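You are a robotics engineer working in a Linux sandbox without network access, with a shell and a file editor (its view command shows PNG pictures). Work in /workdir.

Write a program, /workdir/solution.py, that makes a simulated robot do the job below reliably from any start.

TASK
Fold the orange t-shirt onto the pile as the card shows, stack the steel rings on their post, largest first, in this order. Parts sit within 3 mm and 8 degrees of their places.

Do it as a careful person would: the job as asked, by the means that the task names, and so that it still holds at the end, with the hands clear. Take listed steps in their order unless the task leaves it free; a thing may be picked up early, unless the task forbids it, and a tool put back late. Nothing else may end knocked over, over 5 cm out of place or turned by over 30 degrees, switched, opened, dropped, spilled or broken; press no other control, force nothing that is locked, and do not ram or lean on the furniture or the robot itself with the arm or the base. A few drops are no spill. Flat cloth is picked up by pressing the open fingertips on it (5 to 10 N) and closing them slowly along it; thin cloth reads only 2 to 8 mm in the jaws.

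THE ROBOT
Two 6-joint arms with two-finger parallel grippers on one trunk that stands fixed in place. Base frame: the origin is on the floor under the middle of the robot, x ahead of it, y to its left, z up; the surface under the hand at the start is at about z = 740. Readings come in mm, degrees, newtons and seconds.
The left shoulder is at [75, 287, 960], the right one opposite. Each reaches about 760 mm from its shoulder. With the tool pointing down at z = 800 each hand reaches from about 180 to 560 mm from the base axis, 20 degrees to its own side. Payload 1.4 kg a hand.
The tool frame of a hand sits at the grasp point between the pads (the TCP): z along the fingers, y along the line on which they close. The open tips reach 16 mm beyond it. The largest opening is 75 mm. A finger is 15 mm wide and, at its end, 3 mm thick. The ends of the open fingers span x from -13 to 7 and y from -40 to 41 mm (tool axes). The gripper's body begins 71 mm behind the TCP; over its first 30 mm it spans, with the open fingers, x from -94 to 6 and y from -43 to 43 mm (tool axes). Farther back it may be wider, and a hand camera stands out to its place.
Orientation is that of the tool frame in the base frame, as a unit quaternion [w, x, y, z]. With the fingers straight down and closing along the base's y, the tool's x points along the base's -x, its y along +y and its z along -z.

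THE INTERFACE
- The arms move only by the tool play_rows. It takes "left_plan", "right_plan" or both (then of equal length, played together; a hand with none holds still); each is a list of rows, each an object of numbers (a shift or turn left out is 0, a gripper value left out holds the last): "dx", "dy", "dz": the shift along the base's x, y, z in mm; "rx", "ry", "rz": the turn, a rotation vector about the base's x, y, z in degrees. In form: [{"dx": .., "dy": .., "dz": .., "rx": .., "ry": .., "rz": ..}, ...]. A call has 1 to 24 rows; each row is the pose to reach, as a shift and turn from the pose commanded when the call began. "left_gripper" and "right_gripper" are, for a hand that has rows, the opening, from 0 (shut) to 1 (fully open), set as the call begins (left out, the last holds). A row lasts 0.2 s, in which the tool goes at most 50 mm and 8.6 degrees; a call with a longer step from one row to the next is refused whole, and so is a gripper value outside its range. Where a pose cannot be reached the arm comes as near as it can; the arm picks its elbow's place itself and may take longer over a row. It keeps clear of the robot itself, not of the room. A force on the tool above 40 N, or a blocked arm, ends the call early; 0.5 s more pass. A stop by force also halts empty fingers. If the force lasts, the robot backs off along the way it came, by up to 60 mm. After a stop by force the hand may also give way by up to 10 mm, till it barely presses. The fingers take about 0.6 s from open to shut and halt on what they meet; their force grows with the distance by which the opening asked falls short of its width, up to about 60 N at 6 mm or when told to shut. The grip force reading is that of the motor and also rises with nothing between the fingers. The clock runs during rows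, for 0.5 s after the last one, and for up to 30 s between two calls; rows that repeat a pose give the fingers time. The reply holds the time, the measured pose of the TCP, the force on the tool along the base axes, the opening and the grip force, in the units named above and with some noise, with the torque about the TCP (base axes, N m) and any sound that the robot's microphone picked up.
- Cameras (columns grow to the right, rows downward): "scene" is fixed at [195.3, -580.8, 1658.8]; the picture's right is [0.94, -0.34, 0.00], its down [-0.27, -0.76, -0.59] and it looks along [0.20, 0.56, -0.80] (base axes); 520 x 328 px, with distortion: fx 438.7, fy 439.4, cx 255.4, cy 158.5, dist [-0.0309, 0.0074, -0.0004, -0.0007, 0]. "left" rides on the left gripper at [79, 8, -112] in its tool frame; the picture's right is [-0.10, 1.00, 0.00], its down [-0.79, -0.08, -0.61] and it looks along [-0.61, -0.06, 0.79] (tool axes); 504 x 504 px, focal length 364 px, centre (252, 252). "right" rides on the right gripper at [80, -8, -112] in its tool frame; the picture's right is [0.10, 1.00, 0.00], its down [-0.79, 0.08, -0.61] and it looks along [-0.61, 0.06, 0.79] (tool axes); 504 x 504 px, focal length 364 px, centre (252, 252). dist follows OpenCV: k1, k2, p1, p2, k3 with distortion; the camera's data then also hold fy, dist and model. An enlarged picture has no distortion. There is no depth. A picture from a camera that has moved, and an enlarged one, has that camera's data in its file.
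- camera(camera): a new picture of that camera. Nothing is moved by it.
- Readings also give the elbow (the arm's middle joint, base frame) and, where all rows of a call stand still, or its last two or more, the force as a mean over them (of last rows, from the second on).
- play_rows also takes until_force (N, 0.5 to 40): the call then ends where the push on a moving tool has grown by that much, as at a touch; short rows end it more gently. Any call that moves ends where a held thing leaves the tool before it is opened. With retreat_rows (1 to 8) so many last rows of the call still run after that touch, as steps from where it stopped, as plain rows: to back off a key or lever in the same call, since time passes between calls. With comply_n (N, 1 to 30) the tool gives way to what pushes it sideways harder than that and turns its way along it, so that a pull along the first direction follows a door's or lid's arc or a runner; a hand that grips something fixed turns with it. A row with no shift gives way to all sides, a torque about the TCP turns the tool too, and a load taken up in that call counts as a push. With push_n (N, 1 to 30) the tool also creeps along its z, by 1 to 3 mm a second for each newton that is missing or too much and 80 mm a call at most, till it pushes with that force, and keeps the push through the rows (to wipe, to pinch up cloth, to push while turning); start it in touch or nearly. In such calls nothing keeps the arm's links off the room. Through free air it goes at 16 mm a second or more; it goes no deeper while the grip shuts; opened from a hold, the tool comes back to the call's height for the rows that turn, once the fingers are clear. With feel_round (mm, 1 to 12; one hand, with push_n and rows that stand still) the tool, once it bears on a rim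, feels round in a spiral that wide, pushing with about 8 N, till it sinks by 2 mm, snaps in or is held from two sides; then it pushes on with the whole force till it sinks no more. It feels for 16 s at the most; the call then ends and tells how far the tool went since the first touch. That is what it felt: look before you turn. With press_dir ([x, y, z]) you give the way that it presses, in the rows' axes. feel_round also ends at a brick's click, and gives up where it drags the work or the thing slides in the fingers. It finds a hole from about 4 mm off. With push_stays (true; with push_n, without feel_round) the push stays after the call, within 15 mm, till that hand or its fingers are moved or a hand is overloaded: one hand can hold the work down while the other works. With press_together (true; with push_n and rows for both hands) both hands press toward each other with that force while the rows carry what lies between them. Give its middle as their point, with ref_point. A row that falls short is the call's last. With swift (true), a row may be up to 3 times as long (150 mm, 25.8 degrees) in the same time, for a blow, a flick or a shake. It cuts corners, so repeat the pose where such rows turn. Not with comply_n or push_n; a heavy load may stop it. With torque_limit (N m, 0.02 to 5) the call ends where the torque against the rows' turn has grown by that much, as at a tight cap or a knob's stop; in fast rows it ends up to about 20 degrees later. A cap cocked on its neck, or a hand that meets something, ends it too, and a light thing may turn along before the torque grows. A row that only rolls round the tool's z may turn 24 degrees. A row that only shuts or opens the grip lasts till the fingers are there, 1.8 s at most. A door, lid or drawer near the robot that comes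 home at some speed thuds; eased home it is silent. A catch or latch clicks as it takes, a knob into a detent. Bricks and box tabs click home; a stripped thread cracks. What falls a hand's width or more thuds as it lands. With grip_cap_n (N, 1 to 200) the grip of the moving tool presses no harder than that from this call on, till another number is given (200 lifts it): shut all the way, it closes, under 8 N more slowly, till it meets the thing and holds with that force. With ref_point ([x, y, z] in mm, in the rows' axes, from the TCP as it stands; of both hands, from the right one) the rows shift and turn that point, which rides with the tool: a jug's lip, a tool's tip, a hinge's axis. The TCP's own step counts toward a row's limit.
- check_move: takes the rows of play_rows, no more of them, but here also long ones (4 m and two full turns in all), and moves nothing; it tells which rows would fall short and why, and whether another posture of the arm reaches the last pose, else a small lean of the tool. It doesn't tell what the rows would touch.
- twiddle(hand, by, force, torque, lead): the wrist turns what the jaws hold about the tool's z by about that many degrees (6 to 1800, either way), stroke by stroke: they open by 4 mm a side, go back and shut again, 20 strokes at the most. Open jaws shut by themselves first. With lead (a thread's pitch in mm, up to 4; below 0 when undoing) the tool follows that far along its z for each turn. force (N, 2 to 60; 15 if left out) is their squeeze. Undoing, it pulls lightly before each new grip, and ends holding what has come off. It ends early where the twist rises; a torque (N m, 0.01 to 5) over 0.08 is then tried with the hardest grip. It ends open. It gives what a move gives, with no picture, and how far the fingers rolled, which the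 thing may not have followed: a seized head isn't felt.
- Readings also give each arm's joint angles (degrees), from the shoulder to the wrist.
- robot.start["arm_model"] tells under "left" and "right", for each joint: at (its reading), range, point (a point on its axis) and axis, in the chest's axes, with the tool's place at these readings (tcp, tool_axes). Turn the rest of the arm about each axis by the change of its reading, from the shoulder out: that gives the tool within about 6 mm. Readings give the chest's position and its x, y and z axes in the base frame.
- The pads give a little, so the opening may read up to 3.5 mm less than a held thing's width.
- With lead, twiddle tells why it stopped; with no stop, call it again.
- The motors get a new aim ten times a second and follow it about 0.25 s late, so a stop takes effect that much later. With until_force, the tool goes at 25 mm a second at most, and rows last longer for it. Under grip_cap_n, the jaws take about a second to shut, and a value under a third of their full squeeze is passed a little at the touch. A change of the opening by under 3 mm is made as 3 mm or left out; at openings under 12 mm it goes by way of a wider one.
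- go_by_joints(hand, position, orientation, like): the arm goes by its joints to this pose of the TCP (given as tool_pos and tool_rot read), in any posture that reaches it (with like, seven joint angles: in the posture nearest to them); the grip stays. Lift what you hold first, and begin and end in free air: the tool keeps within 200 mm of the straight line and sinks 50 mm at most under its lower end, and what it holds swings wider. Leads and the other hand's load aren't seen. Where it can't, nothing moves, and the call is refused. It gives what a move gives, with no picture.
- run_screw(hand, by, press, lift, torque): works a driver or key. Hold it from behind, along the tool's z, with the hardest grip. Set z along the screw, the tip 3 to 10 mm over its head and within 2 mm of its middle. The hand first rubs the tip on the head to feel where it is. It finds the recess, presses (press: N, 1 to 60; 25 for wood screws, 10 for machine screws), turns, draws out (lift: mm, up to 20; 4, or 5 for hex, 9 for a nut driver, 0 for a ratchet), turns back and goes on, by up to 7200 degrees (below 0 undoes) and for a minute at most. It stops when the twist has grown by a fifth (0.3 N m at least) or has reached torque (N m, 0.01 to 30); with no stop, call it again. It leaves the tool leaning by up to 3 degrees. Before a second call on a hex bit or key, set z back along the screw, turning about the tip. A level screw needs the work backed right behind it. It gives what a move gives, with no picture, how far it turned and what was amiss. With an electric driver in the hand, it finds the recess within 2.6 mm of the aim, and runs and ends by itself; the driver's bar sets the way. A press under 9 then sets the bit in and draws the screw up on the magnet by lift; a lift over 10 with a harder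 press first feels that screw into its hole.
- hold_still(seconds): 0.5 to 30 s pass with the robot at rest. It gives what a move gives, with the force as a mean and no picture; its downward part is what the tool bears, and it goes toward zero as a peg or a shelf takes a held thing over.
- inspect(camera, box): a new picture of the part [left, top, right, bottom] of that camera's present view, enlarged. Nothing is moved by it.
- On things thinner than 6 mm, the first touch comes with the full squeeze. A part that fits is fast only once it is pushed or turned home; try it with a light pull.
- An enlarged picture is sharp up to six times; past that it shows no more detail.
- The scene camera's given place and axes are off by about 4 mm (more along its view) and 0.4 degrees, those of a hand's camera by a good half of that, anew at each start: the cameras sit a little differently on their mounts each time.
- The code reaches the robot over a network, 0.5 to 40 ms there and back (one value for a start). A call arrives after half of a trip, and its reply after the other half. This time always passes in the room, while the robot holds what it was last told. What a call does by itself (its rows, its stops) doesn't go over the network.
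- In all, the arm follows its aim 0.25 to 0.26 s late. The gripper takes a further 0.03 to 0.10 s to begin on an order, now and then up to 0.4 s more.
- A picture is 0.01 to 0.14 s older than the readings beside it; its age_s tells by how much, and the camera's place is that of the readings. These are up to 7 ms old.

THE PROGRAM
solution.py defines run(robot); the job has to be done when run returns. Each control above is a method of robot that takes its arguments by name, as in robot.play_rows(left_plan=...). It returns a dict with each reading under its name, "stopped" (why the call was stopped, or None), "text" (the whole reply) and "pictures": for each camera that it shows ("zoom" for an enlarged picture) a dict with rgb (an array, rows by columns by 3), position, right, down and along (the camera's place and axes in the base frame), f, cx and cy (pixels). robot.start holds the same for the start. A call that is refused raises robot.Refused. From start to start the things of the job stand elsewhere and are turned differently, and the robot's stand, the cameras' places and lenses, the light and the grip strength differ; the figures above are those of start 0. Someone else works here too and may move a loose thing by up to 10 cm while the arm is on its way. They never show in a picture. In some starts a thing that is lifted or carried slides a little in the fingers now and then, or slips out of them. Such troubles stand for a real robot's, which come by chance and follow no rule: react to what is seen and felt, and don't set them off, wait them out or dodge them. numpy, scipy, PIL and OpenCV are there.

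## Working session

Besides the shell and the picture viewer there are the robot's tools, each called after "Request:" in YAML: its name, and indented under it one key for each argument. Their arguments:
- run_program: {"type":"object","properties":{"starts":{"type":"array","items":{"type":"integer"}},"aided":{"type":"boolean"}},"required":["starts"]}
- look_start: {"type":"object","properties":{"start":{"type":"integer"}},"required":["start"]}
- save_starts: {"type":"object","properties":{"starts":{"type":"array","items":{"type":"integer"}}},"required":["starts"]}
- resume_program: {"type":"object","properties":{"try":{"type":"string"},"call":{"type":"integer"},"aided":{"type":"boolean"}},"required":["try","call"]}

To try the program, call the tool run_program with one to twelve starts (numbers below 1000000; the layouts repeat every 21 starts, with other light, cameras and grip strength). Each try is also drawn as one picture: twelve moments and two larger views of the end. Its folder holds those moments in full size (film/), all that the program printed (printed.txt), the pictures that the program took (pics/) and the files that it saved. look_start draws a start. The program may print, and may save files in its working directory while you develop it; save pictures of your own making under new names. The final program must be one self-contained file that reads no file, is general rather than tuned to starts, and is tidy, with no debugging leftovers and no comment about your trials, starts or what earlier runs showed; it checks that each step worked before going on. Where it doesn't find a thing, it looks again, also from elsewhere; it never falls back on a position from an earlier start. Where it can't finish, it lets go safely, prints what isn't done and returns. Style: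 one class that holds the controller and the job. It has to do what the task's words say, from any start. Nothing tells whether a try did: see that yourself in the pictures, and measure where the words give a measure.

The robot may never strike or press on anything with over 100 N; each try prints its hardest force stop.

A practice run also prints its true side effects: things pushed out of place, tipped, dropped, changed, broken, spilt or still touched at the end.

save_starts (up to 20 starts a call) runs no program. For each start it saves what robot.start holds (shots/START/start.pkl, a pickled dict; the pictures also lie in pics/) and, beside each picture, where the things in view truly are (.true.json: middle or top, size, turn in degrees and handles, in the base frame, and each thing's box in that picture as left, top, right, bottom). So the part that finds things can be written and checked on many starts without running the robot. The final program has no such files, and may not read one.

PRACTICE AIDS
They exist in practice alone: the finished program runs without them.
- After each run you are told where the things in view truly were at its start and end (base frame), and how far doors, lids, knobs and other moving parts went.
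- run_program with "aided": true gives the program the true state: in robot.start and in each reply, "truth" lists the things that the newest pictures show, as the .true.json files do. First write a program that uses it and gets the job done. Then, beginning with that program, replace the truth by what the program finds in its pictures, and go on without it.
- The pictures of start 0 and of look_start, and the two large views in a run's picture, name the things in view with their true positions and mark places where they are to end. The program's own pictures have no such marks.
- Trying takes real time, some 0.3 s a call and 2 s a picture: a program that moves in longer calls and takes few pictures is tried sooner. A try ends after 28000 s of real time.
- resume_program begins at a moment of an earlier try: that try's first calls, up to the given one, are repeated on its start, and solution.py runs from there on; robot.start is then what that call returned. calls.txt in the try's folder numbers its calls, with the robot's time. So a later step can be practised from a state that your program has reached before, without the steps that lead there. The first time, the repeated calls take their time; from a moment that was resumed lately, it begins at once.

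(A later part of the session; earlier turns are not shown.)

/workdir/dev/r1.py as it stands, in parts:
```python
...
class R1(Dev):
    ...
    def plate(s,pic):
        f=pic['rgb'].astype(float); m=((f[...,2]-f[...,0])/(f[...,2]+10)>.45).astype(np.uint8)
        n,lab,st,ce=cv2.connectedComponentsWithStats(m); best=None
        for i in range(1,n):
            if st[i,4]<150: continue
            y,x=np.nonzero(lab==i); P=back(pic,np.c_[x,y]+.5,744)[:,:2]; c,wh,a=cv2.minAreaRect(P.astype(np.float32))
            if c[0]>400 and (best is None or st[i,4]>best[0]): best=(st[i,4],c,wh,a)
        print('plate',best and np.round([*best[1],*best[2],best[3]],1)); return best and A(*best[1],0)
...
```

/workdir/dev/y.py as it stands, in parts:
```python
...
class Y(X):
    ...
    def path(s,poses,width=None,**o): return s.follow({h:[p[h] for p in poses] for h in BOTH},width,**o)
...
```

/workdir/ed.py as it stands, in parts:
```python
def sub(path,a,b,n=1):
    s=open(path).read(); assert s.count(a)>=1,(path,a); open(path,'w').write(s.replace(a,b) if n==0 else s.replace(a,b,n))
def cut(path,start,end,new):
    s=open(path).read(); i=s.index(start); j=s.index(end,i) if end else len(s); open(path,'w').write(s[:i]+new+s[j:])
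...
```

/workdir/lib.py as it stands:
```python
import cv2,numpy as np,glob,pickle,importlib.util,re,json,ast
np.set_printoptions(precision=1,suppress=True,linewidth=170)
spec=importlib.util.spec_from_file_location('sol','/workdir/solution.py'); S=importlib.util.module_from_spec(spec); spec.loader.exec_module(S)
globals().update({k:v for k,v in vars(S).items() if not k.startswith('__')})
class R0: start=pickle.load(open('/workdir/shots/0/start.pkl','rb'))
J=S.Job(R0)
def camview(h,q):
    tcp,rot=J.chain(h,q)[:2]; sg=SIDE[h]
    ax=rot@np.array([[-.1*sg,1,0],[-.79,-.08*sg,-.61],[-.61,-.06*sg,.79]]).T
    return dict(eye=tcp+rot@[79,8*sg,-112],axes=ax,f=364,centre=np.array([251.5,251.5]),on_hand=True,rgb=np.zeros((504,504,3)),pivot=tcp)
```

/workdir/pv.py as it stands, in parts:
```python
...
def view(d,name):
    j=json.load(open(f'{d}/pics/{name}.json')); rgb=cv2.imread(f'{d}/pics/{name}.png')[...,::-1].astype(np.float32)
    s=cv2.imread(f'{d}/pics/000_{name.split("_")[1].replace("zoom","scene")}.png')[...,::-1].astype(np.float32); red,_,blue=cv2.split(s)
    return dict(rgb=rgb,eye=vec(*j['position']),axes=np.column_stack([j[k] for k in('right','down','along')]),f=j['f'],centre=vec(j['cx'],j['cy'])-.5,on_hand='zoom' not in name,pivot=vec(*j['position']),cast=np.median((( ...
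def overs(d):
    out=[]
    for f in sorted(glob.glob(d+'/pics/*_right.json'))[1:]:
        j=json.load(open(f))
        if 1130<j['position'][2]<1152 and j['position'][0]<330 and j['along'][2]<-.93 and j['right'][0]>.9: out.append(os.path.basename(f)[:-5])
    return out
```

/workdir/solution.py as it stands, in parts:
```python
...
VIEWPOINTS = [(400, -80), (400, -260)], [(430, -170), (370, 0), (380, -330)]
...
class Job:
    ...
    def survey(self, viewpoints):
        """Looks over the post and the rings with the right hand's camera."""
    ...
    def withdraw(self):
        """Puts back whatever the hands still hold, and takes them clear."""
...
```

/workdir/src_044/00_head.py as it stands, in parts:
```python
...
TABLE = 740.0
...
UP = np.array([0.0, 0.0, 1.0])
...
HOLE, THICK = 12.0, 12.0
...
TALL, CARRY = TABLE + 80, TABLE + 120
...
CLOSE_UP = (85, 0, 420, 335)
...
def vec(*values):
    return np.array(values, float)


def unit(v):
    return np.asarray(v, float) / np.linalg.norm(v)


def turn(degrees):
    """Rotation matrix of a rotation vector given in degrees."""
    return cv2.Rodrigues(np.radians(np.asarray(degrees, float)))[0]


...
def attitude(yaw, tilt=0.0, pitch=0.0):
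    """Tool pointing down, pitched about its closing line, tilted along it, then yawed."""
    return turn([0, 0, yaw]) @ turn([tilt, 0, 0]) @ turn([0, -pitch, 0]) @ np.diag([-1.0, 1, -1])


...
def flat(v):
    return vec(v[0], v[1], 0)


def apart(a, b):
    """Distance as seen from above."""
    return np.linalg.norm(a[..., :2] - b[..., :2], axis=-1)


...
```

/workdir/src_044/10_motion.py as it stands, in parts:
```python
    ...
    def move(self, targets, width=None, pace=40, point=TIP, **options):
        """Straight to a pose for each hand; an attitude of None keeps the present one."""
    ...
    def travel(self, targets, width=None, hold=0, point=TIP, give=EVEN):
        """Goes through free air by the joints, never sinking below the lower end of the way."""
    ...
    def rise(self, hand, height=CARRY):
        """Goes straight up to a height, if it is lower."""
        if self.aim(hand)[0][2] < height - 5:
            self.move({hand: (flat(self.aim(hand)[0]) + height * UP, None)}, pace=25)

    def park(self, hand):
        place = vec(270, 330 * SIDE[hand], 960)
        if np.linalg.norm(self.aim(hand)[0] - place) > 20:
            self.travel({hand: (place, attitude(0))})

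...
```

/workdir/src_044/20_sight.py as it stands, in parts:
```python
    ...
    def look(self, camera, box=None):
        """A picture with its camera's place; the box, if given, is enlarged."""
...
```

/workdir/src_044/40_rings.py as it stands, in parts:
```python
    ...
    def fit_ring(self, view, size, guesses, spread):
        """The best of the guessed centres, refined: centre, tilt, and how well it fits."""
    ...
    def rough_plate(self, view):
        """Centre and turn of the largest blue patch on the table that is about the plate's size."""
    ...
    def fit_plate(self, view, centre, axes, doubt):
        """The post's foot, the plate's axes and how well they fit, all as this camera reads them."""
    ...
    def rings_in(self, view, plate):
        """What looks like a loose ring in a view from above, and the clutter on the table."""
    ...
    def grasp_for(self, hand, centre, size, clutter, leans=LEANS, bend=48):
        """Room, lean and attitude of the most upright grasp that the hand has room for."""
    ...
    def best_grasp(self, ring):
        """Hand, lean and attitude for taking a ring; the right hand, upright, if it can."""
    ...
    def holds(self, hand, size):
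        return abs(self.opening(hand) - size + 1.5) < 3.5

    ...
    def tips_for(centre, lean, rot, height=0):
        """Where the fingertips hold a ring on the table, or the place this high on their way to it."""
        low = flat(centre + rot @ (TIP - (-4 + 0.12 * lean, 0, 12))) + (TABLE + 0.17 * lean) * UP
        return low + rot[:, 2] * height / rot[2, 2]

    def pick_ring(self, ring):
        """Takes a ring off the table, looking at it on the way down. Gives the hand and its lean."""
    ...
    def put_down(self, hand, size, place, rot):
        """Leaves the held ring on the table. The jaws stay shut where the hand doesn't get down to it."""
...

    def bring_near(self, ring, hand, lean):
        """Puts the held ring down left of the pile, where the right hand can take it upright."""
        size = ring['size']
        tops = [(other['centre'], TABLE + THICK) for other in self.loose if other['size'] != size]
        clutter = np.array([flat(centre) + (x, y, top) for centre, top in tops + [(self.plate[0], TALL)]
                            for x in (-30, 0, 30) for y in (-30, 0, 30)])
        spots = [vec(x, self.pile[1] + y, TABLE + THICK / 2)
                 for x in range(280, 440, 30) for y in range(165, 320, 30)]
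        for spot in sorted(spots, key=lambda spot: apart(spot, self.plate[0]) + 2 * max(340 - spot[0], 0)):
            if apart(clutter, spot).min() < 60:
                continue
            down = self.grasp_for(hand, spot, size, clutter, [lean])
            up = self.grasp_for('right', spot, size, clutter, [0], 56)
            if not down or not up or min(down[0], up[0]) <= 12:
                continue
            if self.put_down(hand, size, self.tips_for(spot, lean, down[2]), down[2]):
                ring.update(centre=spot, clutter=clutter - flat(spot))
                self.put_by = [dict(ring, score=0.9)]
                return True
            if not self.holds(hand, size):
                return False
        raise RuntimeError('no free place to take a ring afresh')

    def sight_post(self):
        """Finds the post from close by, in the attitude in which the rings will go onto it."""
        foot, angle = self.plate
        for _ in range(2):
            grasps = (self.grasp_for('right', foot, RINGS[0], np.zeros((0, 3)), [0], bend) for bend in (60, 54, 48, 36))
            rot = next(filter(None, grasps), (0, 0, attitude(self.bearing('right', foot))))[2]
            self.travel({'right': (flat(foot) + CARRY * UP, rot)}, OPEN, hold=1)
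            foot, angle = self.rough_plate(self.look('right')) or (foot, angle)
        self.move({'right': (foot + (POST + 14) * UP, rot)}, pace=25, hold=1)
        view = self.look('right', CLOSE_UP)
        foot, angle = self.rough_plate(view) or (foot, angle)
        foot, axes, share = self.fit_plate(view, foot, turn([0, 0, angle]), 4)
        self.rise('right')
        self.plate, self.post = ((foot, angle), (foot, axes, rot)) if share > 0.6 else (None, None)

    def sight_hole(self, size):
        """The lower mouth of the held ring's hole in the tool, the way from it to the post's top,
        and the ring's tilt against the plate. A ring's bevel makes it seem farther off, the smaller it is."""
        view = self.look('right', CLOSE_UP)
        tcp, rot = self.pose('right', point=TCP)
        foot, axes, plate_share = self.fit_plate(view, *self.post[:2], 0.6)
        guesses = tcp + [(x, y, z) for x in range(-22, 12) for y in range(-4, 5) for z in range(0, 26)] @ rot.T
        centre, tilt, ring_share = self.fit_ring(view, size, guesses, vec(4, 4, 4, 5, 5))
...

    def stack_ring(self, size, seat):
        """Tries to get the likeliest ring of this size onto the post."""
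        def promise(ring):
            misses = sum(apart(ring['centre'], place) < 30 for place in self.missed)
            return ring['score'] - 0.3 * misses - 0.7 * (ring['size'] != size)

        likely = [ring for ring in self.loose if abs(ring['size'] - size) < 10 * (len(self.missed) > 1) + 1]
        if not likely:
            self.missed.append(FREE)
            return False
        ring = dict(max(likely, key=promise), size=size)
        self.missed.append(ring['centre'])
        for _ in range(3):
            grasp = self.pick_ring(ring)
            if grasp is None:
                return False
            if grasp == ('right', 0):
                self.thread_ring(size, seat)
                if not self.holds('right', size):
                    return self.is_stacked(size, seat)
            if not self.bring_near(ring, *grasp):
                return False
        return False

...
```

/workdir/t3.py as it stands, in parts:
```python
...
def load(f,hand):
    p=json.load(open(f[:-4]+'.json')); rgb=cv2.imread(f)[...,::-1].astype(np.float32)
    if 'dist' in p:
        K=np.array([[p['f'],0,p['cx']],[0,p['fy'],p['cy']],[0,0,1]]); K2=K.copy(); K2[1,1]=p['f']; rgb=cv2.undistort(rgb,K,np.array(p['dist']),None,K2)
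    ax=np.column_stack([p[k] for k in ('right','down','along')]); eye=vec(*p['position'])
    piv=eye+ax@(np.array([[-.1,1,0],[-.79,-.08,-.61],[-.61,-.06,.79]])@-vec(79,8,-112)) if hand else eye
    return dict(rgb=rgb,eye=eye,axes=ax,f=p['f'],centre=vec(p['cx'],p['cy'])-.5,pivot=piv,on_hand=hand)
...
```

```bash
cd /workdir && cat tb.py && grep -n "excess\|flap" src/35_fold.py && cat mku.sh && cat ed.py
```

```text
from pv import *
import re
# which put-down spot would be chosen, with the trunk limit, in the logged cases
J.bend=35
def choose(pile,plate,loose,size,hand,lean):
    J.pile=vec(*pile); J.plate=(vec(*plate,748),0); J.loose=[dict(size=s,centre=vec(x,y,746)) for s,x,y in loose]
    got=[]
    J.put_down=lambda h,s,p,r: got.append((p.round(),r[:2,2].round(2),round(apart(p-260*r[:,2],FREE)))) or True
    try: J.bring_near(dict(size=size),hand,lean)
    except RuntimeError as e: return e
    return got
for d in sorted(glob.glob('runs/04[23]_*')):
    L=open(d+'/log.txt').read().split('\n'); done=[]
    for l in L:
        if 'lies_on_pile' in l: pile=np.array(l.split('pile [')[-1].strip('] ').split(),float)
        if ' survey ' in l: loose=eval(l.split('loose ')[1]); loose=[(s,*c) for s,c,_ in loose]
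        if 'bring_near' in l:
            m=re.search(r'centre:\[(.*?)\] size:(\d+).*\} (\w+) (\d+)\)',l); size=float(m[2])
            py=-82 if pile[1]>-165 else -132 if pile[1]>-225 else -182
            print(d[5:],m[1],size,m[3],m[4],choose(pile,(480,py),[r for r in loose if r[0]<=size],size,m[3],int(m[4])))
305:        here, spread, flap = self.hang_up(collar, length, half)
306:        excess = np.clip(np.ptp(spread) - 106, -30, 30)
307:        self.pile = self.pile + (0, 0.22 * excess + 1, 0.1 * excess - 2.5)
309:        near, end, top, low = -132, 55 - 0.3 * flap, length - flap + 21, 26
#!/bin/bash
cd /workdir; ./mk.sh src/00_head.py src/10_motion.py src/20_sight.py src/30_cloth_sight.py src/35_fold.py src/40_rings.py "$@"
def sub(path,a,b,n=1):
    s=open(path).read(); assert s.count(a)>=1,(path,a); open(path,'w').write(s.replace(a,b) if n==0 else s.replace(a,b,n))
def cut(path,start,end,new):
    s=open(path).read(); i=s.index(start); j=s.index(end,i) if end else len(s); open(path,'w').write(s[:i]+new+s[j:])
H,M,V,S,F,R,C='src/00_head.py','src/10_motion.py','src/20_sight.py','src/30_cloth_sight.py','src/35_fold.py','src/40_rings.py','dev/c.py'
```

```bash
cd /workdir && ls runs | tail -14; ls runs/044_*7024*; cat runs/044_*7024*/printed.txt; tail -30 runs/044_*7024*/calls.txt | cut -c1-200; sed -n 295,345p src/35_fold.py; grep -n "LEANS\|TRUNK\|WRIST" src/00_head.py src/10_motion.py
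```

```text
043_start6024
043_start6025
044_start7014
044_start7016
044_start7017
044_start7018
044_start7019
044_start7022
044_start7023
044_start7024
044_start7025
044_start7026
044_start7028
044_start7030
calls.txt
film
film.png
pics
printed.txt
solution.py
Not done: stacking the rings (no free place to take a ring afresh).
260 414.3 s play_rows
261 414.3 s inspect
262 417.3 s play_rows
263 417.3 s inspect
264 420.0 s play_rows
265 420.0 s inspect
266 422.9 s play_rows
267 424.0 s play_rows
268 425.6 s play_rows
269 426.5 s play_rows
270 426.5 s inspect
271 427.5 s play_rows
272 432.8 s play_rows
273 432.8 s camera
274 434.8 s play_rows
275 437.0 s play_rows
276 437.0 s camera
277 438.3 s play_rows
278 439.4 s play_rows
279 441.0 s play_rows
280 442.8 s play_rows
281 445.8 s play_rows
282 446.9 s play_rows
283 448.3 s play_rows
284 449.4 s play_rows
285 450.6 s play_rows
286 452.3 s play_rows
287 454.1 s play_rows
288 457.1 s play_rows
289 457.8 s play_rows
        ends, spread = self.take_collar(collar, half, inside)
        lift, ahead = length + 31 - OPEN - inside, 112
        self.carry([self.pair(collar, ends + (ahead - ends) * share, 76 + lift * share, spread, -10 - 10 * share)
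                    for share in np.linspace(0, 1, 11)[1:]])
        return self.ahead(collar, ahead), spread - spread.mean(), OPEN + inside

    def turn_over(self, collar, length, half):
        """Hangs the packet over the pile's near edge and draws it forward, which brings its front up.

        The pile was sighted with the right hand alone; how far apart the hands read tells how the left differs."""
        here, spread, flap = self.hang_up(collar, length, half)
        excess = np.clip(np.ptp(spread) - 106, -30, 30)
        self.pile = self.pile + (0, 0.22 * excess + 1, 0.1 * excess - 2.5)
        spread += np.interp(self.pile[1], (-210, -175), (0, -6))
        near, end, top, low = -132, 55 - 0.3 * flap, length - flap + 21, 26
        there = self.ahead(self.pile, near)
        self.carry([self.pair(here + (there - here) * share, 0, top + 86, spread, -20 + 14 * share,
                              29 + (self.pitches() - 29) * share)
                    for share in (1 - np.cos(np.linspace(0, np.pi, 19)[1:])) / 2], hold=3)
        self.check_hold()
        path = [self.over_pile(near, top + 44 * rest, spread, 3 - 9 * rest) for rest in (0.7, 0.4, 0.15, 0)]
        path += [self.over_pile(end + (near - end) * rest ** 1.4, low + (top - low) * rest ** 1.15,
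                                spread, 28 - 25 * rest) for rest in np.linspace(1, 0, 19)[1:]]
        self.carry(path)
        self.grip(HANDS, 36)
        self.carry([self.over_pile(end + (120 - end) * share, low - 8 * min(2 * share, 1), spread,
                                   28 - 14 * min(1.6 * share, 1)) for share in np.linspace(0, 1, 9)[1:]])
        self.let_go(HANDS, FREE, 36)

    def over_packet(self, ahead, height, aside=0):
        """The right hand's pose at a height over the pile, with its open fingers side by side and trailing."""
        origin, axes = self.frame(self.pile)
        return origin + axes @ (ahead, aside, PILE_TOP - TABLE + height), attitude(self.pile[2], 0, -15)

    def pat(self, ahead, aside=0):
        """Presses the packet flat at one place. Gives how high the fingertips were over the pile."""
        self.travel({'right': self.over_packet(ahead, 60, aside)}, OPEN, give=LEVEL)
        self.touch_down({'right': self.over_packet(ahead, 20, aside)}, 5, LEVEL)
        level = self.pose('right')[0][2] - PILE_TOP
        self.move({'right': self.over_packet(ahead, 60, aside)}, pace=30, give=LEVEL)
        return level

    def stroke(self, level):
        """Strokes the collar down and out."""
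        heights = (0, 25, 55, 105, 120), (38, 27, 13, 8, 13)
        path = [self.over_packet(ahead, level + np.interp(ahead, *heights)) for ahead in range(0, 121, 12)]
        self.follow({'right': path + [self.over_packet(120, 60)]}, give=LEVEL)

    def smooth(self):
        self.park('left')
        self.stroke(np.clip(self.pat(-30), 0, 14))
src/00_head.py:16:WRIST, TRUNK = 260.0, 235.0
src/00_head.py:34:LEANS = (0, 14, 22, 30, 38, 46, 52)
src/10_motion.py:77:        if apart(place - WRIST * rot[:, 2], FREE) < TRUNK:
```

```bash
cd /workdir && grep -n "def can_reach" -A16 src/10_motion.py; grep -n "def touch_down" -A30 src/10_motion.py;  grep -n "def nudge" -A16 src/10_motion.py; grep -n "def rise" -A12 src/10_motion.py; grep -n "def attitude" -A8 src/00_head.py; cat pv.py | head -30
```

```text
75:    def can_reach(self, hand, place, rot, bend=36):
76-        """Whether the hand gets to a pose with its wrist clear of the trunk and its elbow bent by this much."""
77-        if apart(place - WRIST * rot[:, 2], FREE) < TRUNK:
78-            return False
79-        q = self.reach(hand, place, rot)
80-        at, now = self.pose(hand, q)
81-        return q[2] > bend and max(np.linalg.norm(at - place), np.linalg.norm(turn_of(now @ rot.T))) < 1
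82-
83-    @staticmethod
84-    def friction(q):
85-        """How far each joint's command must lead for it to move down, and up."""
86-        lift = max(q[1], -10)
87-        return (-vec(0.35, 0.65 + 0.024 * lift, 1.0, 1.05, 0.85, 0.9),
88-                vec(0.35, 0.9 + 0.008 * lift, 0.75, 1.05, 0.85, 0.9))
89-
90-    def sag(self, hand, q, force):
91-        """How far each soft joint's command must lead for the fingertips to push with a force."""
255:    def touch_down(self, targets, force, give=EVEN):
256-        """Lowers the fingertips onto a surface about here, till they bear on it with about this force."""
257-        self.follow({hand: [(place + height * UP, rot) for height in (20, 12, 6)]
258-                     for hand, (place, rot) in targets.items()}, give=give)
259-        targets = dict(targets)
260-        for _ in range(8):
261-            done = self.follow({hand: [(self.at_level(hand, place) - depth * UP, rot) for depth in (1, 3)]
262-                                for hand, (place, rot) in targets.items()}, hold=1, give=give, force=-force * UP)
263-            if not done:
264-                break
265-            for hand, (place, _) in list(targets.items()):
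266-                felt, yields = self.state[hand + '_force'][2], (apart(place, self.arms[hand]['points'][0]) / 283) ** 2
267-                halted = 3 - self.miss(hand)[2] < 0.45 * (3 + force * yields)
268-                if halted and felt < force / 2 and self.drag[hand] < 6:
269-                    self.drag[hand] += 2
270-                elif halted or felt > force + 7:
271-                    del targets[hand]
272-            if not targets:
273-                break
274-        return done
230:    def nudge(self, hand, way, pace=5):
231-        """Goes on from where the tool has got to, with the joints' lag left as it is."""
232-        q, (place, rot) = self.joints(hand), self.pose(hand)
233-        n = int(np.ceil(np.linalg.norm(way) / pace + 1e-6))
234-        goals = [self.solve(hand, place + way * min(k / n, 1), rot, q) for k in range(1, n + 2)]
235-        self.goal[hand] = goals[-1]
236-        return self.send({hand: [self.sent[hand] + goal - q for goal in goals]})
237-
238-    def grip(self, hands, width, rows=1):
239-        return self.send({hand: [self.sent[hand]] * rows for hand in hands}, width)
240-
241-    def rise(self, hand, height=CARRY):
242-        """Goes straight up to a height, if it is lower."""
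243-        if self.aim(hand)[0][2] < height - 5:
244-            self.move({hand: (flat(self.aim(hand)[0]) + height * UP, None)}, pace=25)
245-
246-    def park(self, hand):
241:    def rise(self, hand, height=CARRY):
242-        """Goes straight up to a height, if it is lower."""
243-        if self.aim(hand)[0][2] < height - 5:
244-            self.move({hand: (flat(self.aim(hand)[0]) + height * UP, None)}, pace=25)
245-
246-    def park(self, hand):
247-        place = vec(270, 330 * SIDE[hand], 960)
248-        if np.linalg.norm(self.aim(hand)[0] - place) > 20:
249-            self.travel({hand: (place, attitude(0))})
250-
251-    def at_level(self, hand, place):
252-        """A place, raised or lowered to where the fingertips are."""
253-        return flat(place) + self.pose(hand)[0][2] * UP
56:def attitude(yaw, tilt=0.0, pitch=0.0):
57-    """Tool pointing down, pitched about its closing line, tilted along it, then yawed."""
58-    return turn([0, 0, yaw]) @ turn([tilt, 0, 0]) @ turn([0, -pitch, 0]) @ np.diag([-1.0, 1, -1])
59-
60-
61-def heading(v):
62-    return np.degrees(np.arctan2(v[1], v[0]))
63-
64-
from lib import *
import os
def view(d,name):
    j=json.load(open(f'{d}/pics/{name}.json')); rgb=cv2.imread(f'{d}/pics/{name}.png')[...,::-1].astype(np.float32)
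    s=cv2.imread(f'{d}/pics/000_{name.split("_")[1].replace("zoom","scene")}.png')[...,::-1].astype(np.float32); red,_,blue=cv2.split(s)
    return dict(rgb=rgb,eye=vec(*j['position']),axes=np.column_stack([j[k] for k in('right','down','along')]),f=j['f'],centre=vec(j['cx'],j['cy'])-.5,on_hand='zoom' not in name,pivot=vec(*j['position']),cast=np.median(((red-blue)/(red+10))[blue>=np.percentile(blue,80)]))
def overs(d):
    out=[]
    for f in sorted(glob.glob(d+'/pics/*_right.json'))[1:]:
        j=json.load(open(f))
        if 1130<j['position'][2]<1152 and j['position'][0]<330 and j['along'][2]<-.93 and j['right'][0]>.9: out.append(os.path.basename(f)[:-5])
    return out
```

```bash
cd /workdir && cat > tb2.py <<'E'
from pv import *
J.bend=35
J.pile=vec(285,-147,0); J.plate=(vec(480,-82,748),0)
loose=[(32,414,30)]
size=40
for lean in (52,46,38,32):
    tops=[(vec(x,y,746),TABLE+THICK) for s,x,y in loose]
    clutter=np.array([flat(c)+(x,y,t) for c,t in tops+[(J.plate[0],TALL)] for x in (-30,0,30) for y in (-30,0,30)])
    print('lean',lean)
    for x in range(280,480,30):
        row=[]
        for y in range(135,320,30):
            spot=vec(x,J.pile[1]+y,TABLE+THICK/2)
            m=apart(clutter,spot).min()
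            down=J.grasp_for('right',spot,size,clutter,[lean]); up=J.grasp_for('right',spot,size,clutter,[0],56)
            row.append('%3d/%4s/%4s'%(m,round(down[0]) if down else '-',round(up[0]) if up else '-'))
        print(x,' '.join(row))
E
time python3 tb2.py; grep -n "^RINGS" src/00_head.py
```

```text
lean 52
280 104/   1/  17 104/   1/  18 104/   2/  24 105/   1/  24 114/   5/  46 130/   4/  99 149/  58/   -
310  74/   1/  19  74/   0/  15  74/   1/  23  76/   1/  24  88/   5/  64 107/  91/  86 130/  37/   -
340  45/   0/   8  45/   1/   9  45/   1/  16  47/   6/  24  65/  54/  51  89/   7/   - 116/  34/   -
370  18/   1/   6  18/   6/  10  18/  16/  17  22/  29/  27  50/  28/   -  79/  14/   - 108/  29/   -
400  18/   1/   8  18/   5/   9  18/  11/  11  22/  10/   -  50/  12/   -  79/  14/   - 108/  29/   -
430  18/   1/   7  18/   8/   9  18/  13/   -  22/  13/   -  50/  10/   -  79/  14/   - 108/  15/   -
460  20/   9/  11  20/   9/   -  20/  12/   -  24/  13/   -  50/  13/   -  79/  14/   - 109/  30/   -
lean 46
280 104/   1/  17 104/   2/  18 104/   2/  24 105/   2/  24 114/   5/  46 130/   5/  99 149/  60/   -
310  74/   1/  19  74/   2/  15  74/   1/  23  76/   3/  24  88/   3/  64 107/  90/  86 130/  44/   -
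340  45/   1/   8  45/   3/   9  45/   0/  16  47/  51/  24  65/  54/  51  89/  19/   - 116/  38/   -
370  18/   1/   6  18/   6/  10  18/  16/  17  22/  29/  27  50/  17/   -  79/  18/   - 108/  36/   -
400  18/   2/   8  18/   5/   9  18/  13/  11  22/  13/   -  50/  13/   -  79/  18/   - 108/  35/   -
430  18/   2/   7  18/   8/   9  18/  13/   -  22/  13/   -  50/  11/   -  79/  18/   - 108/  21/   -
460  20/   9/  11  20/  10/   -  20/  12/   -  24/  13/   -  50/  13/   -  79/  18/   - 109/  31/   -
lean 38
280 104/   1/  17 104/   1/  18 104/  10/  24 105/  16/  24 114/  16/  46 130/  16/  99 149/  65/   -
310  74/   1/  19  74/  14/  15  74/  38/  23  76/  16/  24  88/  16/  64 107/  16/  86 130/  56/   -
340  45/   1/   8  45/  13/   9  45/  24/  16  47/  50/  24  65/  16/  51  89/  23/   - 116/  44/   -
370  18/   0/   6  18/   6/  10  18/  17/  17  22/  14/  27  50/  14/   -  79/  24/   - 108/  41/   -
400  18/   1/   8  18/   8/   9  18/  13/  11  22/  12/   -  50/  13/   -  79/  24/   - 108/  38/   -
430  18/   2/   7  18/   7/   9  18/  12/   -  22/  12/   -  50/  13/   -  79/  24/   - 108/  26/   -
460  20/   4/  11  20/  11/   -  20/  12/   -  24/  12/   -  50/  13/   -  79/  16/   - 109/  16/   -
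lean 32
280 104/   1/  17 104/   1/  18 104/  12/  24 105/  32/  24 114/  29/  46 130/  15/  99 149/  69/   -
310  74/   3/  19  74/   7/  15  74/  31/  23  76/  32/  24  88/  23/  64 107/  26/  86 130/  59/   -
340  45/   1/   8  45/   9/   9  45/  22/  16  47/  48/  24  65/  30/  51  89/  29/   - 116/  49/   -
370  18/   1/   6  18/   7/  10  18/  13/  17  22/  14/  27  50/  13/   -  79/  28/   - 108/  45/   -
400  18/   3/   8  18/   9/   9  18/  13/  11  22/  12/   -  50/  13/   -  79/  28/   - 108/  44/   -
430  18/   3/   7  18/   7/   9  18/  12/   -  22/  12/   -  50/  12/   -  79/  27/   - 108/  32/   -
460  20/   3/  11  20/  11/   -  20/  12/   -  24/  13/   -  50/  16/   -  79/  32/   - 109/   -/   -
30:RINGS = (58.0, 49.0, 40.0, 31.0)
real	0m22.884s
user	0m22.930s
sys	0m0.132s
```

```bash
cd /workdir && cat > tb3.py <<'E'
from pv import *
import sys
d=sys.argv[1]
print(overs(d))
for n in overs(d):
    v=view(d,n); p=J.rough_plate(v); print(n,v['eye'].round(),p)
    if p:
        r,c=J.rings_in(v,p[0]); print([(x['size'],x['centre'][:2].round(),round(float(x['score']),2)) for x in r])
E
python3 tb3.py runs/044_start7024; ls runs/044_start7024/pics | grep png | tr '\n' ' '; grep -n "VIEWPOINTS =" -A2 src/00_head.py
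```

```text
['004_right', '006_right', '189_right']
004_right [ 250. -255. 1142.] (array([498.6, -69.4, 748. ]), 0.9608450531959534)
[(58.0, array([ 524., -179.]), 1.21), (49.0, array([ 617., -188.]), 1.13)]
006_right [ 244. -221. 1143.] (array([498.4, -67.5, 748. ]), 1.1419883966445923)
[(49.0, array([ 617., -186.]), 1.14), (58.0, array([ 523., -178.]), 1.09), (40.0, array([626.,  -5.]), 0.63)]
189_right [ 226. -219. 1143.] (array([496.4, -68.7, 748. ]), 0.13015693426132202)
[(58.0, array([ 520., -179.]), 1.18), (49.0, array([ 613., -188.]), 1.17)]
000_left.png 000_right.png 000_scene.png 004_right.png 006_right.png 010_zoom.png 014_left.png 018_left.png 024_left.png 037_left.png 042_left.png 055_left.png 067_left.png 075_left.png 076_right.png 081_left.png 082_right.png 088_left.png 089_right.png 098_left.png 110_left.png 113_right.png 118_right.png 125_left.png 126_right.png 130_left.png 131_right.png 141_left.png 142_right.png 189_right.png 191_right.png 193_right.png 196_right.png 198_right.png 200_zoom.png 203_right.png 205_right.png 214_zoom.png 216_zoom.png 218_zoom.png 220_zoom.png 226_zoom.png 229_right.png 231_right.png 244_right.png 246_right.png 254_zoom.png 256_zoom.png 258_zoom.png 260_zoom.png 263_zoom.png 265_zoom.png 267_zoom.png 269_zoom.png 273_zoom.png 275_zoom.png 278_zoom.png 280_zoom.png 282_zoom.png 285_zoom.png 287_zoom.png 289_zoom.png 291_zoom.png 294_zoom.png 296_zoom.png 299_zoom.png 301_zoom.png 303_zoom.png 305_zoom.png 310_zoom.png 314_right.png 317_right.png 36:VIEWPOINTS = [(400, -80), (400, -260)], [(430, -170), (370, 0), (380, -330)]
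37-
38-
```

```bash
cd /workdir && cat > tb3.py <<'E'
from pv import *
import sys
d=sys.argv[1]
J.bend=35
loose=[]
for n in sys.argv[2:]:
    v=view(d,n); p=J.rough_plate(v); print(n,v['eye'].round(),p)
    if p:
        r,c=J.rings_in(v,p[0]); print([(x['size'],x['centre'][:2].round(),round(float(x['score']),2)) for x in r])
E
python3 tb3.py runs/044_start7024 191_right 193_right 196_right 229_right 231_right 244_right 246_right 314_right 317_right; cat runs/044_start7024/pics/317_right.json | tr -d ' \n'; grep -n "camera\|inspect" runs/044_start7024/calls.txt | tail -40 | tr '\n' ';'
```

```text
191_right [ 308.  -92. 1092.] (array([476.5, -71.3, 748. ]), 0.7573605179786682)
[(58.0, array([ 501., -176.]), 1.22), (31.0, array([412.,  46.]), 1.2), (49.0, array([ 586., -182.]), 1.14)]
193_right [ 317. -270. 1103.] (array([482.9, -70.1, 748. ]), 0.34861671924591064)
[(58.0, array([ 508., -178.]), 1.26), (40.0, array([614.,  -1.]), 1.11)]
196_right [416. -10. 986.] (array([479.8, -72. , 748. ]), 0.13456353545188904)
[(40.0, array([608., -11.]), 1.18), (49.0, array([ 503., -174.]), 0.77)]
229_right [ 424. -228.  949.] None
231_right [ 470. -232.  863.] None
244_right [267. -17. 989.] None
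246_right [268.   2. 897.] None
314_right [ 522. -253.  897.] None
317_right [ 557. -174.  813.] None
{"position":[557.2,-173.5,812.8],"right":[-0.9516,0.2992,-0.0708],"down":[-0.0361,0.12,0.9922],"along":[0.3053,0.9467,-0.1034],"f":363.6,"cx":252.0,"cy":252.0,"age_s":0.1}163:163 273.5 s camera;165:165 274.6 s camera;167:167 275.7 s inspect;170:170 279.9 s camera;172:172 282.0 s camera;180:180 292.8 s inspect;182:182 295.7 s inspect;184:184 298.1 s inspect;186:186 300.8 s inspect;191:191 307.8 s inspect;194:194 313.3 s camera;196:196 315.8 s camera;208:208 336.8 s camera;210:210 338.8 s camera;217:217 350.4 s inspect;219:219 353.4 s inspect;221:221 356.5 s inspect;223:223 360.0 s inspect;225:225 362.7 s inspect;227:227 365.7 s inspect;229:229 368.6 s inspect;231:231 371.0 s inspect;235:235 376.4 s inspect;237:237 379.5 s inspect;239:239 382.6 s inspect;241:241 385.3 s inspect;243:243 387.9 s inspect;246:246 392.4 s inspect;248:248 395.3 s inspect;250:250 398.5 s inspect;252:252 401.4 s inspect;254:254 405.3 s inspect;256:256 408.7 s inspect;259:259 411.6 s inspect;261:261 414.3 s inspect;263:263 417.3 s inspect;265:265 420.0 s inspect;270:270 426.5 s inspect;273:273 432.8 s camera;276:276 437.0 s camera;
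```

```bash
cd /workdir && cat > e45.py <<'E'
import sys; sys.path.insert(0,'/workdir')
from ed import *
cut(R,"    def bring_near(self","    def sight_post(self",'''    def spare_spots(self, hand, size, lean, clutter):
        """Where, left of the pile, a hand can leave a ring for the right hand to take upright: the spot,
        the hand's lean and its attitude. Tighter spots, and a hand that leans less than it did, come last."""
        spots = [vec(x, self.pile[1] + y, TABLE + THICK / 2)
                 for x in range(280, 440, 30) for y in range(165, 320, 30)]
        spots.sort(key=lambda spot: apart(spot, self.plate[0]) + 2 * max(340 - spot[0], 0))
        for margin, less in ((60, 0), (44, 0), (44, 8), (44, 16)):
            for spot in spots:
                if apart(clutter, spot).min() >= margin:
                    down = self.grasp_for(hand, spot, size, clutter, [max(lean - less, 0)])
                    up = self.grasp_for('right', spot, size, clutter, [0], 56)
                    if down and up and min(down[0], up[0]) > 12:
                        yield spot, *down[1:]

    def bring_near(self, ring, hand, lean):
        """Puts the held ring down where the right hand can take it upright."""
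        size = ring['size']
        tops = [(other['centre'], TABLE + THICK) for other in self.loose if other['size'] != size]
        clutter = np.array([flat(centre) + (x, y, top) for centre, top in tops + [(self.plate[0], TALL)]
                            for x in (-30, 0, 30) for y in (-30, 0, 30)])
        for spot, slant, rot in islice(self.spare_spots(hand, size, lean, clutter), 4):
            if self.put_down(hand, size, self.tips_for(spot, slant, rot), rot):
                ring.update(centre=spot, clutter=clutter - flat(spot), across=unit(np.cross(rot[:, 1], UP)))
                self.put_by = [dict(ring, score=0.9)]
                return True
            if not self.holds(hand, size):
                return False
        raise RuntimeError('no free place to take a ring afresh')

    def topple(self, ring):
        """Sweeps the shut fingers over where a ring was left: they miss it if it lies, and tip it if it stands."""
        hand, _, rot = self.best_grasp(ring)
        middle = flat(ring['centre']) + (TABLE + max(0.6 * ring['size'], 23)) * UP
        way = ring['across'] * np.copysign(1, ring['across'] @ (middle - self.plate[0]))
        self.park('right' if hand == 'left' else 'left')
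        self.travel({hand: (flat(middle - 42 * way) + CARRY * UP, rot)}, 0)
        self.move({hand: (middle - 42 * way, rot)}, pace=25, hold=1)
        self.move({hand: (middle + 15 * way, rot)}, pace=8, hold=1)
        self.rise(hand)

''')
cut(R,"        view = self.look('right', CLOSE_UP)\n        foot, axes, _ = self.fit_plate(view, foot, axes, 1.5)","    def stack_ring(self",'''        view = self.look('right', CLOSE_UP)
        self.rise('right')
        rough = self.rough_plate(view)
        for guess in [(foot, axes, 1.5)] + ([(rough[0], turn([0, 0, rough[1]]), 4)] if rough else []):
            foot, axes, _ = self.fit_plate(view, *guess)
            place = foot + (seat + THICK / 2) * axes[:, 2]
            guesses = place + [(x, y, 0) for x in range(-3, 4) for y in range(-3, 4)]
            centre, _, share = self.fit_ring(view, size, guesses, vec(3, 3, 3, 3, 3))
            if share > 0.45 and np.linalg.norm(centre - place) < 6:
                return True
        return False

''')
sub(R,"""            grasp = self.pick_ring(ring)
            if grasp is None:
                return False
""","""            grasp = self.pick_ring(ring)
            if grasp is None and 'across' in ring:
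                self.topple(ring)
                grasp = self.pick_ring(ring)
            if grasp is None:
                return False
""")
sub(F,"(0, 0.22 * excess + 1, 0.1 * excess - 2.5)","(0, 0.27 * excess - 1.5, 0.08 * excess - 1.5)")
sub(F,"55 - 0.3 * flap","53.5 - 0.3 * flap")
E
python3 e45.py; head -14 src/00_head.py; grep -n "def travel" -A22 src/10_motion.py; grep -n "def move(" -A14 src/10_motion.py; grep -n "def send" -A32 src/10_motion.py
```

```text
"""Folds the t-shirt onto the pile, then stacks the rings on their post."""
import cv2
import numpy as np
from scipy.optimize import least_squares
from scipy.spatial.transform import Rotation

HANDS = ('left', 'right')
SIDE = {'left': 1, 'right': -1}
JOINTS = [0, 1, 3, 4, 5, 6]
ROW = ('dx', 'dy', 'dz', 'rx', 'ry', 'rz')
TABLE = 740.0
OPEN = 75.0
TIP = np.array([-3.0, 0.0, 16.0])
TCP = FREE = np.zeros(3)
178:    def travel(self, targets, width=None, hold=0, point=TIP, give=EVEN):
179-        """Goes through free air by the joints, never sinking below the lower end of the way."""
180-        ends = {hand: (self.goal[hand], self.reach(hand, place, rot, point, give))
181-                for hand, (place, rot) in targets.items()}
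182-        n = int(np.ceil(max(max(np.linalg.norm(self.shift(hand, a, b)[:3]) / 40,
183-                                np.abs(b - a).max() / 7, 1) for hand, (a, b) in ends.items())))
184-        goals = {hand: [] for hand in ends}
185-        for hand, (start, end) in ends.items():
186-            low, high = self.pose(hand, start)[0][2], self.pose(hand, end)[0][2]
187-            for k in range(1, n):
188-                q = start + (end - start) * k / n
189-                at, now = self.pose(hand, q)
190-                at[2] = low + (high - low) * k / n
191-                goals[hand].append(self.solve(hand, at, now, q))
192-            goals[hand].append(end)
193-        unsure = self.adrift & set(ends) if hold else set()
194-        self.adrift -= unsure
195-        self.drive(goals, width, hold)
196-        astray = [hand for hand, (_, end) in ends.items()
197-                  if np.linalg.norm(self.shift(hand, self.joints(hand), end)[:3]) > (4 if hand in unsure else 12)]
198-        for hand in astray:
199-            self.sent[hand] = self.sent[hand] - self.goal[hand] + self.joints(hand)
200-        return not astray or self.drive({hand: [ends[hand][1]] for hand in astray}, width, hold)
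163:    def move(self, targets, width=None, pace=40, point=TIP, **options):
164-        """Straight to a pose for each hand; an attitude of None keeps the present one."""
165-        ends = {}
166-        for hand, (place, rot) in targets.items():
167-            start, now = self.aim(hand, point)
168-            ends[hand] = start, now, place - start, turn_of((now if rot is None else rot) @ now.T)
169-        n = int(np.ceil(max(max(np.linalg.norm(way) / pace, np.linalg.norm(swing) / 7.5, 1)
170-                            for _, _, way, swing in ends.values())))
171-        paths = {hand: [(start + way * k / n, turn(swing * k / n) @ now) for k in range(1, n + 1)]
172-                 for hand, (start, now, way, swing) in ends.items()}
173-        return self.follow(paths, width, point=point, **options)
174-
175-    def move_by(self, hands, way, width=None, **options):
176-        return self.move({hand: (self.aim(hand)[0] + way, None) for hand in hands}, width, **options)
177-
108:    def send(self, rows, width=None):
109-        """Plays joint commands, a list for each hand. False if the call was stopped."""
110-        steps = [self.sent]
111-        for step in zip(*rows.values()):
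112-            steps += self.split(steps[-1], dict(zip(rows, step)))
113-        grips = {} if width is None else {
114-            hand + '_gripper': float(np.clip(width / OPEN, 0, 1)) for hand in rows}
115-        for first in range(1, len(steps), 24):
116-            part = steps[first:first + 24]
117-            plans = {hand + '_plan': [dict(zip(ROW, map(float, self.shift(hand, self.sent[hand], step[hand]))))
118-                                      for step in part] for hand in rows}
119-            reply = self.call('play_rows', **plans, **grips)
120-            self.sent = dict(self.sent, **part[-1])
121-            if reply['stopped'] or 'hand out of reach' in reply['text']:
122-                for hand in rows:
123-                    q = self.goal[hand] = self.joints(hand)
124-                    self.load[hand] = FREE
125-                    self.adrift.add(hand)
126-                    self.sent[hand] = q if reply['stopped'] else q + np.clip(self.sent[hand] - q, *self.friction(q))
127-                return False
128-        return True
129-
130-    def drive(self, goals, width=None, hold=0, force=FREE):
131-        """Moves through joint goals, leading each joint by its friction and by its share of a force.
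132-
133-        After a stop the robot's own aim is not known; it is told from where the hand next comes to rest."""
134-        rows = {}
135-        for hand, way in goals.items():
136-            q = self.joints(hand)
137-            lead, rows[hand] = self.sent[hand] - q - self.sag(hand, q, self.load[hand]), []
138-            low, high = (self.arms[hand]['range'] + [0.3, -0.3]).T
139-            push = force - self.drag[hand] * (force[2] < 0) * UP
140-            for goal in way:
```

```bash
cd /workdir && python3 - <<'E'
import sys; sys.path.insert(0,'/workdir')
from ed import *
sub(H,'import cv2\n','from itertools import islice\n\nimport cv2\n')
E
./mku.sh && cat > tb4.py <<'E'
from pv import *
import time
J.bend=35
for py in (-140,-150,-160,-175):
  for lean in (46,52):
    J.pile=vec(285,py,0); J.plate=(vec(480,-72,748),0); J.loose=[dict(size=31,centre=vec(412,46,746))]
    got=[]
    J.put_down=lambda h,s,p,r: got.append((p.round(),r[:,2].round(2),round(apart(p-260*r[:,2],FREE)))) or True
    t=time.time(); ring=dict(size=40)
    try: J.bring_near(ring,'right',lean)
    except RuntimeError as e: got=e
    print(py,lean,got,ring.get('across'),round(time.time()-t,1))
E
python3 tb4.py; cat lib.py | head -20; grep -n "def __init__" -A32 src/00_head.py src/10_motion.py | cut -d- -f3- | head -50; grep -n "camera\|inspect" runs/044_start7023/calls.txt | tail -75 | cut -d: -f2 | tr '\n' ';'; ls runs/044_start7023/pics | grep png | tail -70 | tr '\n' ' '
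```

```text
-140 46 [(array([345., 113., 748.]), array([ 0.7, -0.3, -0.7]), 257)] [ 0.9 -0.4  0. ] 1.7
-140 52 [(array([346., 112., 749.]), array([ 0.7, -0.3, -0.6]), 252)] [ 0.9 -0.4  0. ] 1.8
-150 46 [(array([316., 133., 748.]), array([ 0.7, -0.2, -0.7]), 241)] [ 0.9 -0.3  0. ] 1.0
-150 52 [(array([316., 133., 749.]), array([ 0.7, -0.3, -0.6]), 237)] [ 0.9 -0.3  0. ] 1.1
-160 46 [(array([281., 161., 748.]), array([ 0.1,  0.7, -0.7]), 263)] [ 0.1  1.  -0. ] 1.2
-160 52 [(array([281., 161., 749.]), array([ 0.1,  0.8, -0.6]), 263)] [ 0.1  1.  -0. ] 1.3
-175 46 [(array([306.,  84., 748.]), array([-0.5,  0.5, -0.7]), 444)] [-0.7  0.7  0. ] 0.6
-175 52 [(array([307., 116., 749.]), array([-0.4,  0.7, -0.6]), 410)] [-0.5  0.9  0. ] 0.7
import cv2,numpy as np,glob,pickle,importlib.util,re,json,ast
np.set_printoptions(precision=1,suppress=True,linewidth=170)
spec=importlib.util.spec_from_file_location('sol','/workdir/solution.py'); S=importlib.util.module_from_spec(spec); spec.loader.exec_module(S)
globals().update({k:v for k,v in vars(S).items() if not k.startswith('__')})
class R0: start=pickle.load(open('/workdir/shots/0/start.pkl','rb'))
J=S.Job(R0)
def camview(h,q):
    tcp,rot=J.chain(h,q)[:2]; sg=SIDE[h]
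    ax=rot@np.array([[-.1*sg,1,0],[-.79,-.08*sg,-.61],[-.61,-.06*sg,.79]]).T
    return dict(eye=tcp+rot@[79,8*sg,-112],axes=ax,f=364,centre=np.array([251.5,251.5]),on_hand=True,rgb=np.zeros((504,504,3)),pivot=tcp)
src/00_head.py:77:    def __init__(self, robot):
        self.robot = robot
        self.state = dict(robot.start)
        chest = vec(*robot.start['chest position'])
        self.arms = {}
        for hand in HANDS:
            m = robot.start['arm_model'][hand]
            self.arms[hand] = dict(
                at=np.array(m['at'])[JOINTS], range=np.array(m['range'], float)[JOINTS],
                points=np.array(m['point'])[JOINTS] + chest,
                axes=np.array([unit(m['axis'][i]) for i in JOINTS]), tcp=m['tcp'] + chest,
                rot=Rotation.from_matrix(np.array(m['tool_axes']).T).as_matrix())
        self.sent = {hand: self.joints(hand) for hand in HANDS}
        self.goal = {hand: self.joints(hand) for hand in HANDS}
        self.lag = {hand: vec(0.38, 1.1, 0.55, 1.0, 0.85, 0.85) for hand in HANDS}
        self.load = {hand: FREE for hand in HANDS}
        self.drag = {hand: 0.0 for hand in HANDS}
        self.adrift, self.taken_at = set(), {}
        self.loose, self.missed, self.put_by = [], [], []
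        self.bend, self.drift = 52, FREE
        self.cast = {}
        for camera, picture in robot.start['pictures'].items():
            red, _, blue = cv2.split(np.asarray(picture['rgb'], np.float32))
            self.cast[camera] = np.median(((red - blue) / (red + 10))[blue >= np.percentile(blue, 80)])
        self.skew = self.shirt = self.pile = self.perch = self.plate = self.post = None
31 52.3 s camera;41 71.0 s camera;49 88.6 s camera;55 103.2 s camera;56 103.3 s camera;60 106.9 s camera;61 107.0 s camera;70 121.2 s camera;71 121.3 s camera;78 136.3 s camera;88 156.2 s camera;91 159.4 s camera;95 166.0 s camera;101 177.9 s camera;102 178.0 s camera;106 181.7 s camera;107 181.8 s camera;116 193.1 s camera;117 193.1 s camera;159 265.6 s camera;161 270.8 s camera;163 272.6 s camera;165 283.7 s camera;167 286.4 s camera;169 287.6 s inspect;172 291.3 s camera;174 293.4 s camera;182 303.9 s inspect;184 306.7 s inspect;186 309.0 s inspect;189 313.2 s inspect;191 316.0 s inspect;193 318.7 s inspect;195 321.4 s inspect;200 328.5 s inspect;203 333.4 s camera;205 335.6 s camera;220 358.3 s camera;223 362.6 s camera;233 378.5 s inspect;235 381.4 s inspect;237 384.2 s inspect;239 386.8 s inspect;241 389.6 s inspect;246 395.7 s inspect;249 405.6 s camera;252 409.7 s camera;261 423.2 s camera;263 425.1 s camera;265 438.0 s camera;267 441.6 s camera;269 443.4 s camera;271 446.2 s camera;273 464.8 s camera;275 467.4 s camera;277 469.2 s camera;279 481.3 s camera;281 483.9 s camera;283 485.7 s camera;285 488.5 s camera;287 504.2 s camera;290 508.6 s camera;293 512.4 s camera;295 514.2 s camera;297 526.5 s camera;299 529.2 s camera;301 531.0 s camera;303 533.9 s camera;305 553.0 s camera;307 555.6 s camera;309 557.5 s camera;311 572.5 s camera;313 575.5 s camera;315 577.3 s camera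;317 580.1 s camera;077_left.png 078_right.png 089_left.png 090_right.png 099_left.png 111_left.png 114_right.png 119_right.png 126_left.png 127_right.png 131_left.png 132_right.png 142_left.png 143_right.png 191_right.png 193_right.png 196_right.png 198_right.png 200_right.png 203_zoom.png 206_right.png 208_right.png 217_zoom.png 219_zoom.png 221_zoom.png 224_zoom.png 226_zoom.png 228_zoom.png 231_zoom.png 236_zoom.png 239_right.png 241_right.png 258_right.png 261_right.png 272_zoom.png 274_zoom.png 276_zoom.png 278_zoom.png 280_zoom.png 285_zoom.png 289_right.png 292_right.png 302_right.png 304_right.png 306_right.png 309_right.png 311_right.png 313_right.png 315_right.png 318_right.png 320_right.png 322_right.png 324_right.png 326_right.png 328_right.png 331_right.png 334_right.png 337_right.png 339_right.png 341_right.png 343_right.png 346_right.png 348_right.png 350_right.png 352_right.png 354_right.png 357_right.png 359_right.png 361_right.png 363_right.png 
```

```bash
cd /workdir && cp solution.py final45.py && cat > dev/t45.py <<'E'


def run(robot):
    import pickle
    if 'arm_model' not in robot.start:
        robot.start['arm_model'] = pickle.load(open('/workdir/shots/0/start.pkl', 'rb'))['arm_model']
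    j = Job(robot)
    j.bend, j.pile = 35, vec(285, -184, 0)
    j.adrift = {'right'}
    j.cast = {k: j.cast['right'] for k in ('left', 'right', 'scene')}
    j.survey(VIEWPOINTS[0])
    j.sight_post()
    print([(r['size'], r['centre'].round()) for r in j.loose])
    ring = dict(size=40.0, score=0.9)
    keep, j.put_down = j.put_down, lambda *a: True
    j.bring_near(ring, 'right', 46)
    j.put_down = keep
    print(ring['centre'], ring['across'])
    ring['centre'] = vec(430, -19, 746)
    j.loose = [ring] + [r for r in j.loose if r['size'] == 31]
    print('stacked', j.stack_ring(40.0, 2 * THICK))
    j.withdraw()
E
./mku.sh dev/t45.py; tail -5 solution.py; python3 - <<'E'
import json
for n in ('289_right','292_right','302_right'):
    print(json.load(open(f'/workdir/runs/044_start7023/pics/{n}.json')))
E
sed -n 249,263p runs/044_start7023/calls.txt
```

```text
    print(ring['centre'], ring['across'])
    ring['centre'] = vec(430, -19, 746)
    j.loose = [ring] + [r for r in j.loose if r['size'] == 31]
    print('stacked', j.stack_ring(40.0, 2 * THICK))
    j.withdraw()
{'position': [495.0, -133.5, 923.8], 'right': [0.8565, 0.5151, -0.032], 'down': [0.167, -0.2182, 0.9615], 'along': [0.4883, -0.8289, -0.2729], 'f': 363.6, 'cx': 252.0, 'cy': 252.0, 'age_s': 0.044}
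{'position': [533.1, -185.6, 836.6], 'right': [0.8606, 0.5084, -0.0298], 'down': [0.1462, -0.1907, 0.9706], 'along': [0.4878, -0.8397, -0.2385], 'f': 363.6, 'cx': 252.0, 'cy': 252.0, 'age_s': 0.052}
{'position': [309.9, -93.2, 1095.6], 'right': [-0.0887, 0.9955, 0.0314], 'down': [0.7459, 0.0456, 0.6646], 'along': [0.6602, 0.0823, -0.7465], 'f': 363.6, 'cx': 252.0, 'cy': 252.0, 'age_s': 0.032}
249 405.6 s camera
250 407.7 s play_rows
251 409.7 s play_rows
252 409.7 s camera
253 411.2 s play_rows
254 412.3 s play_rows
255 413.5 s play_rows
256 414.6 s play_rows
257 416.4 s play_rows
258 419.4 s play_rows
259 421.0 s play_rows
260 423.2 s play_rows
261 423.2 s camera
262 425.0 s play_rows
263 425.1 s camera
```

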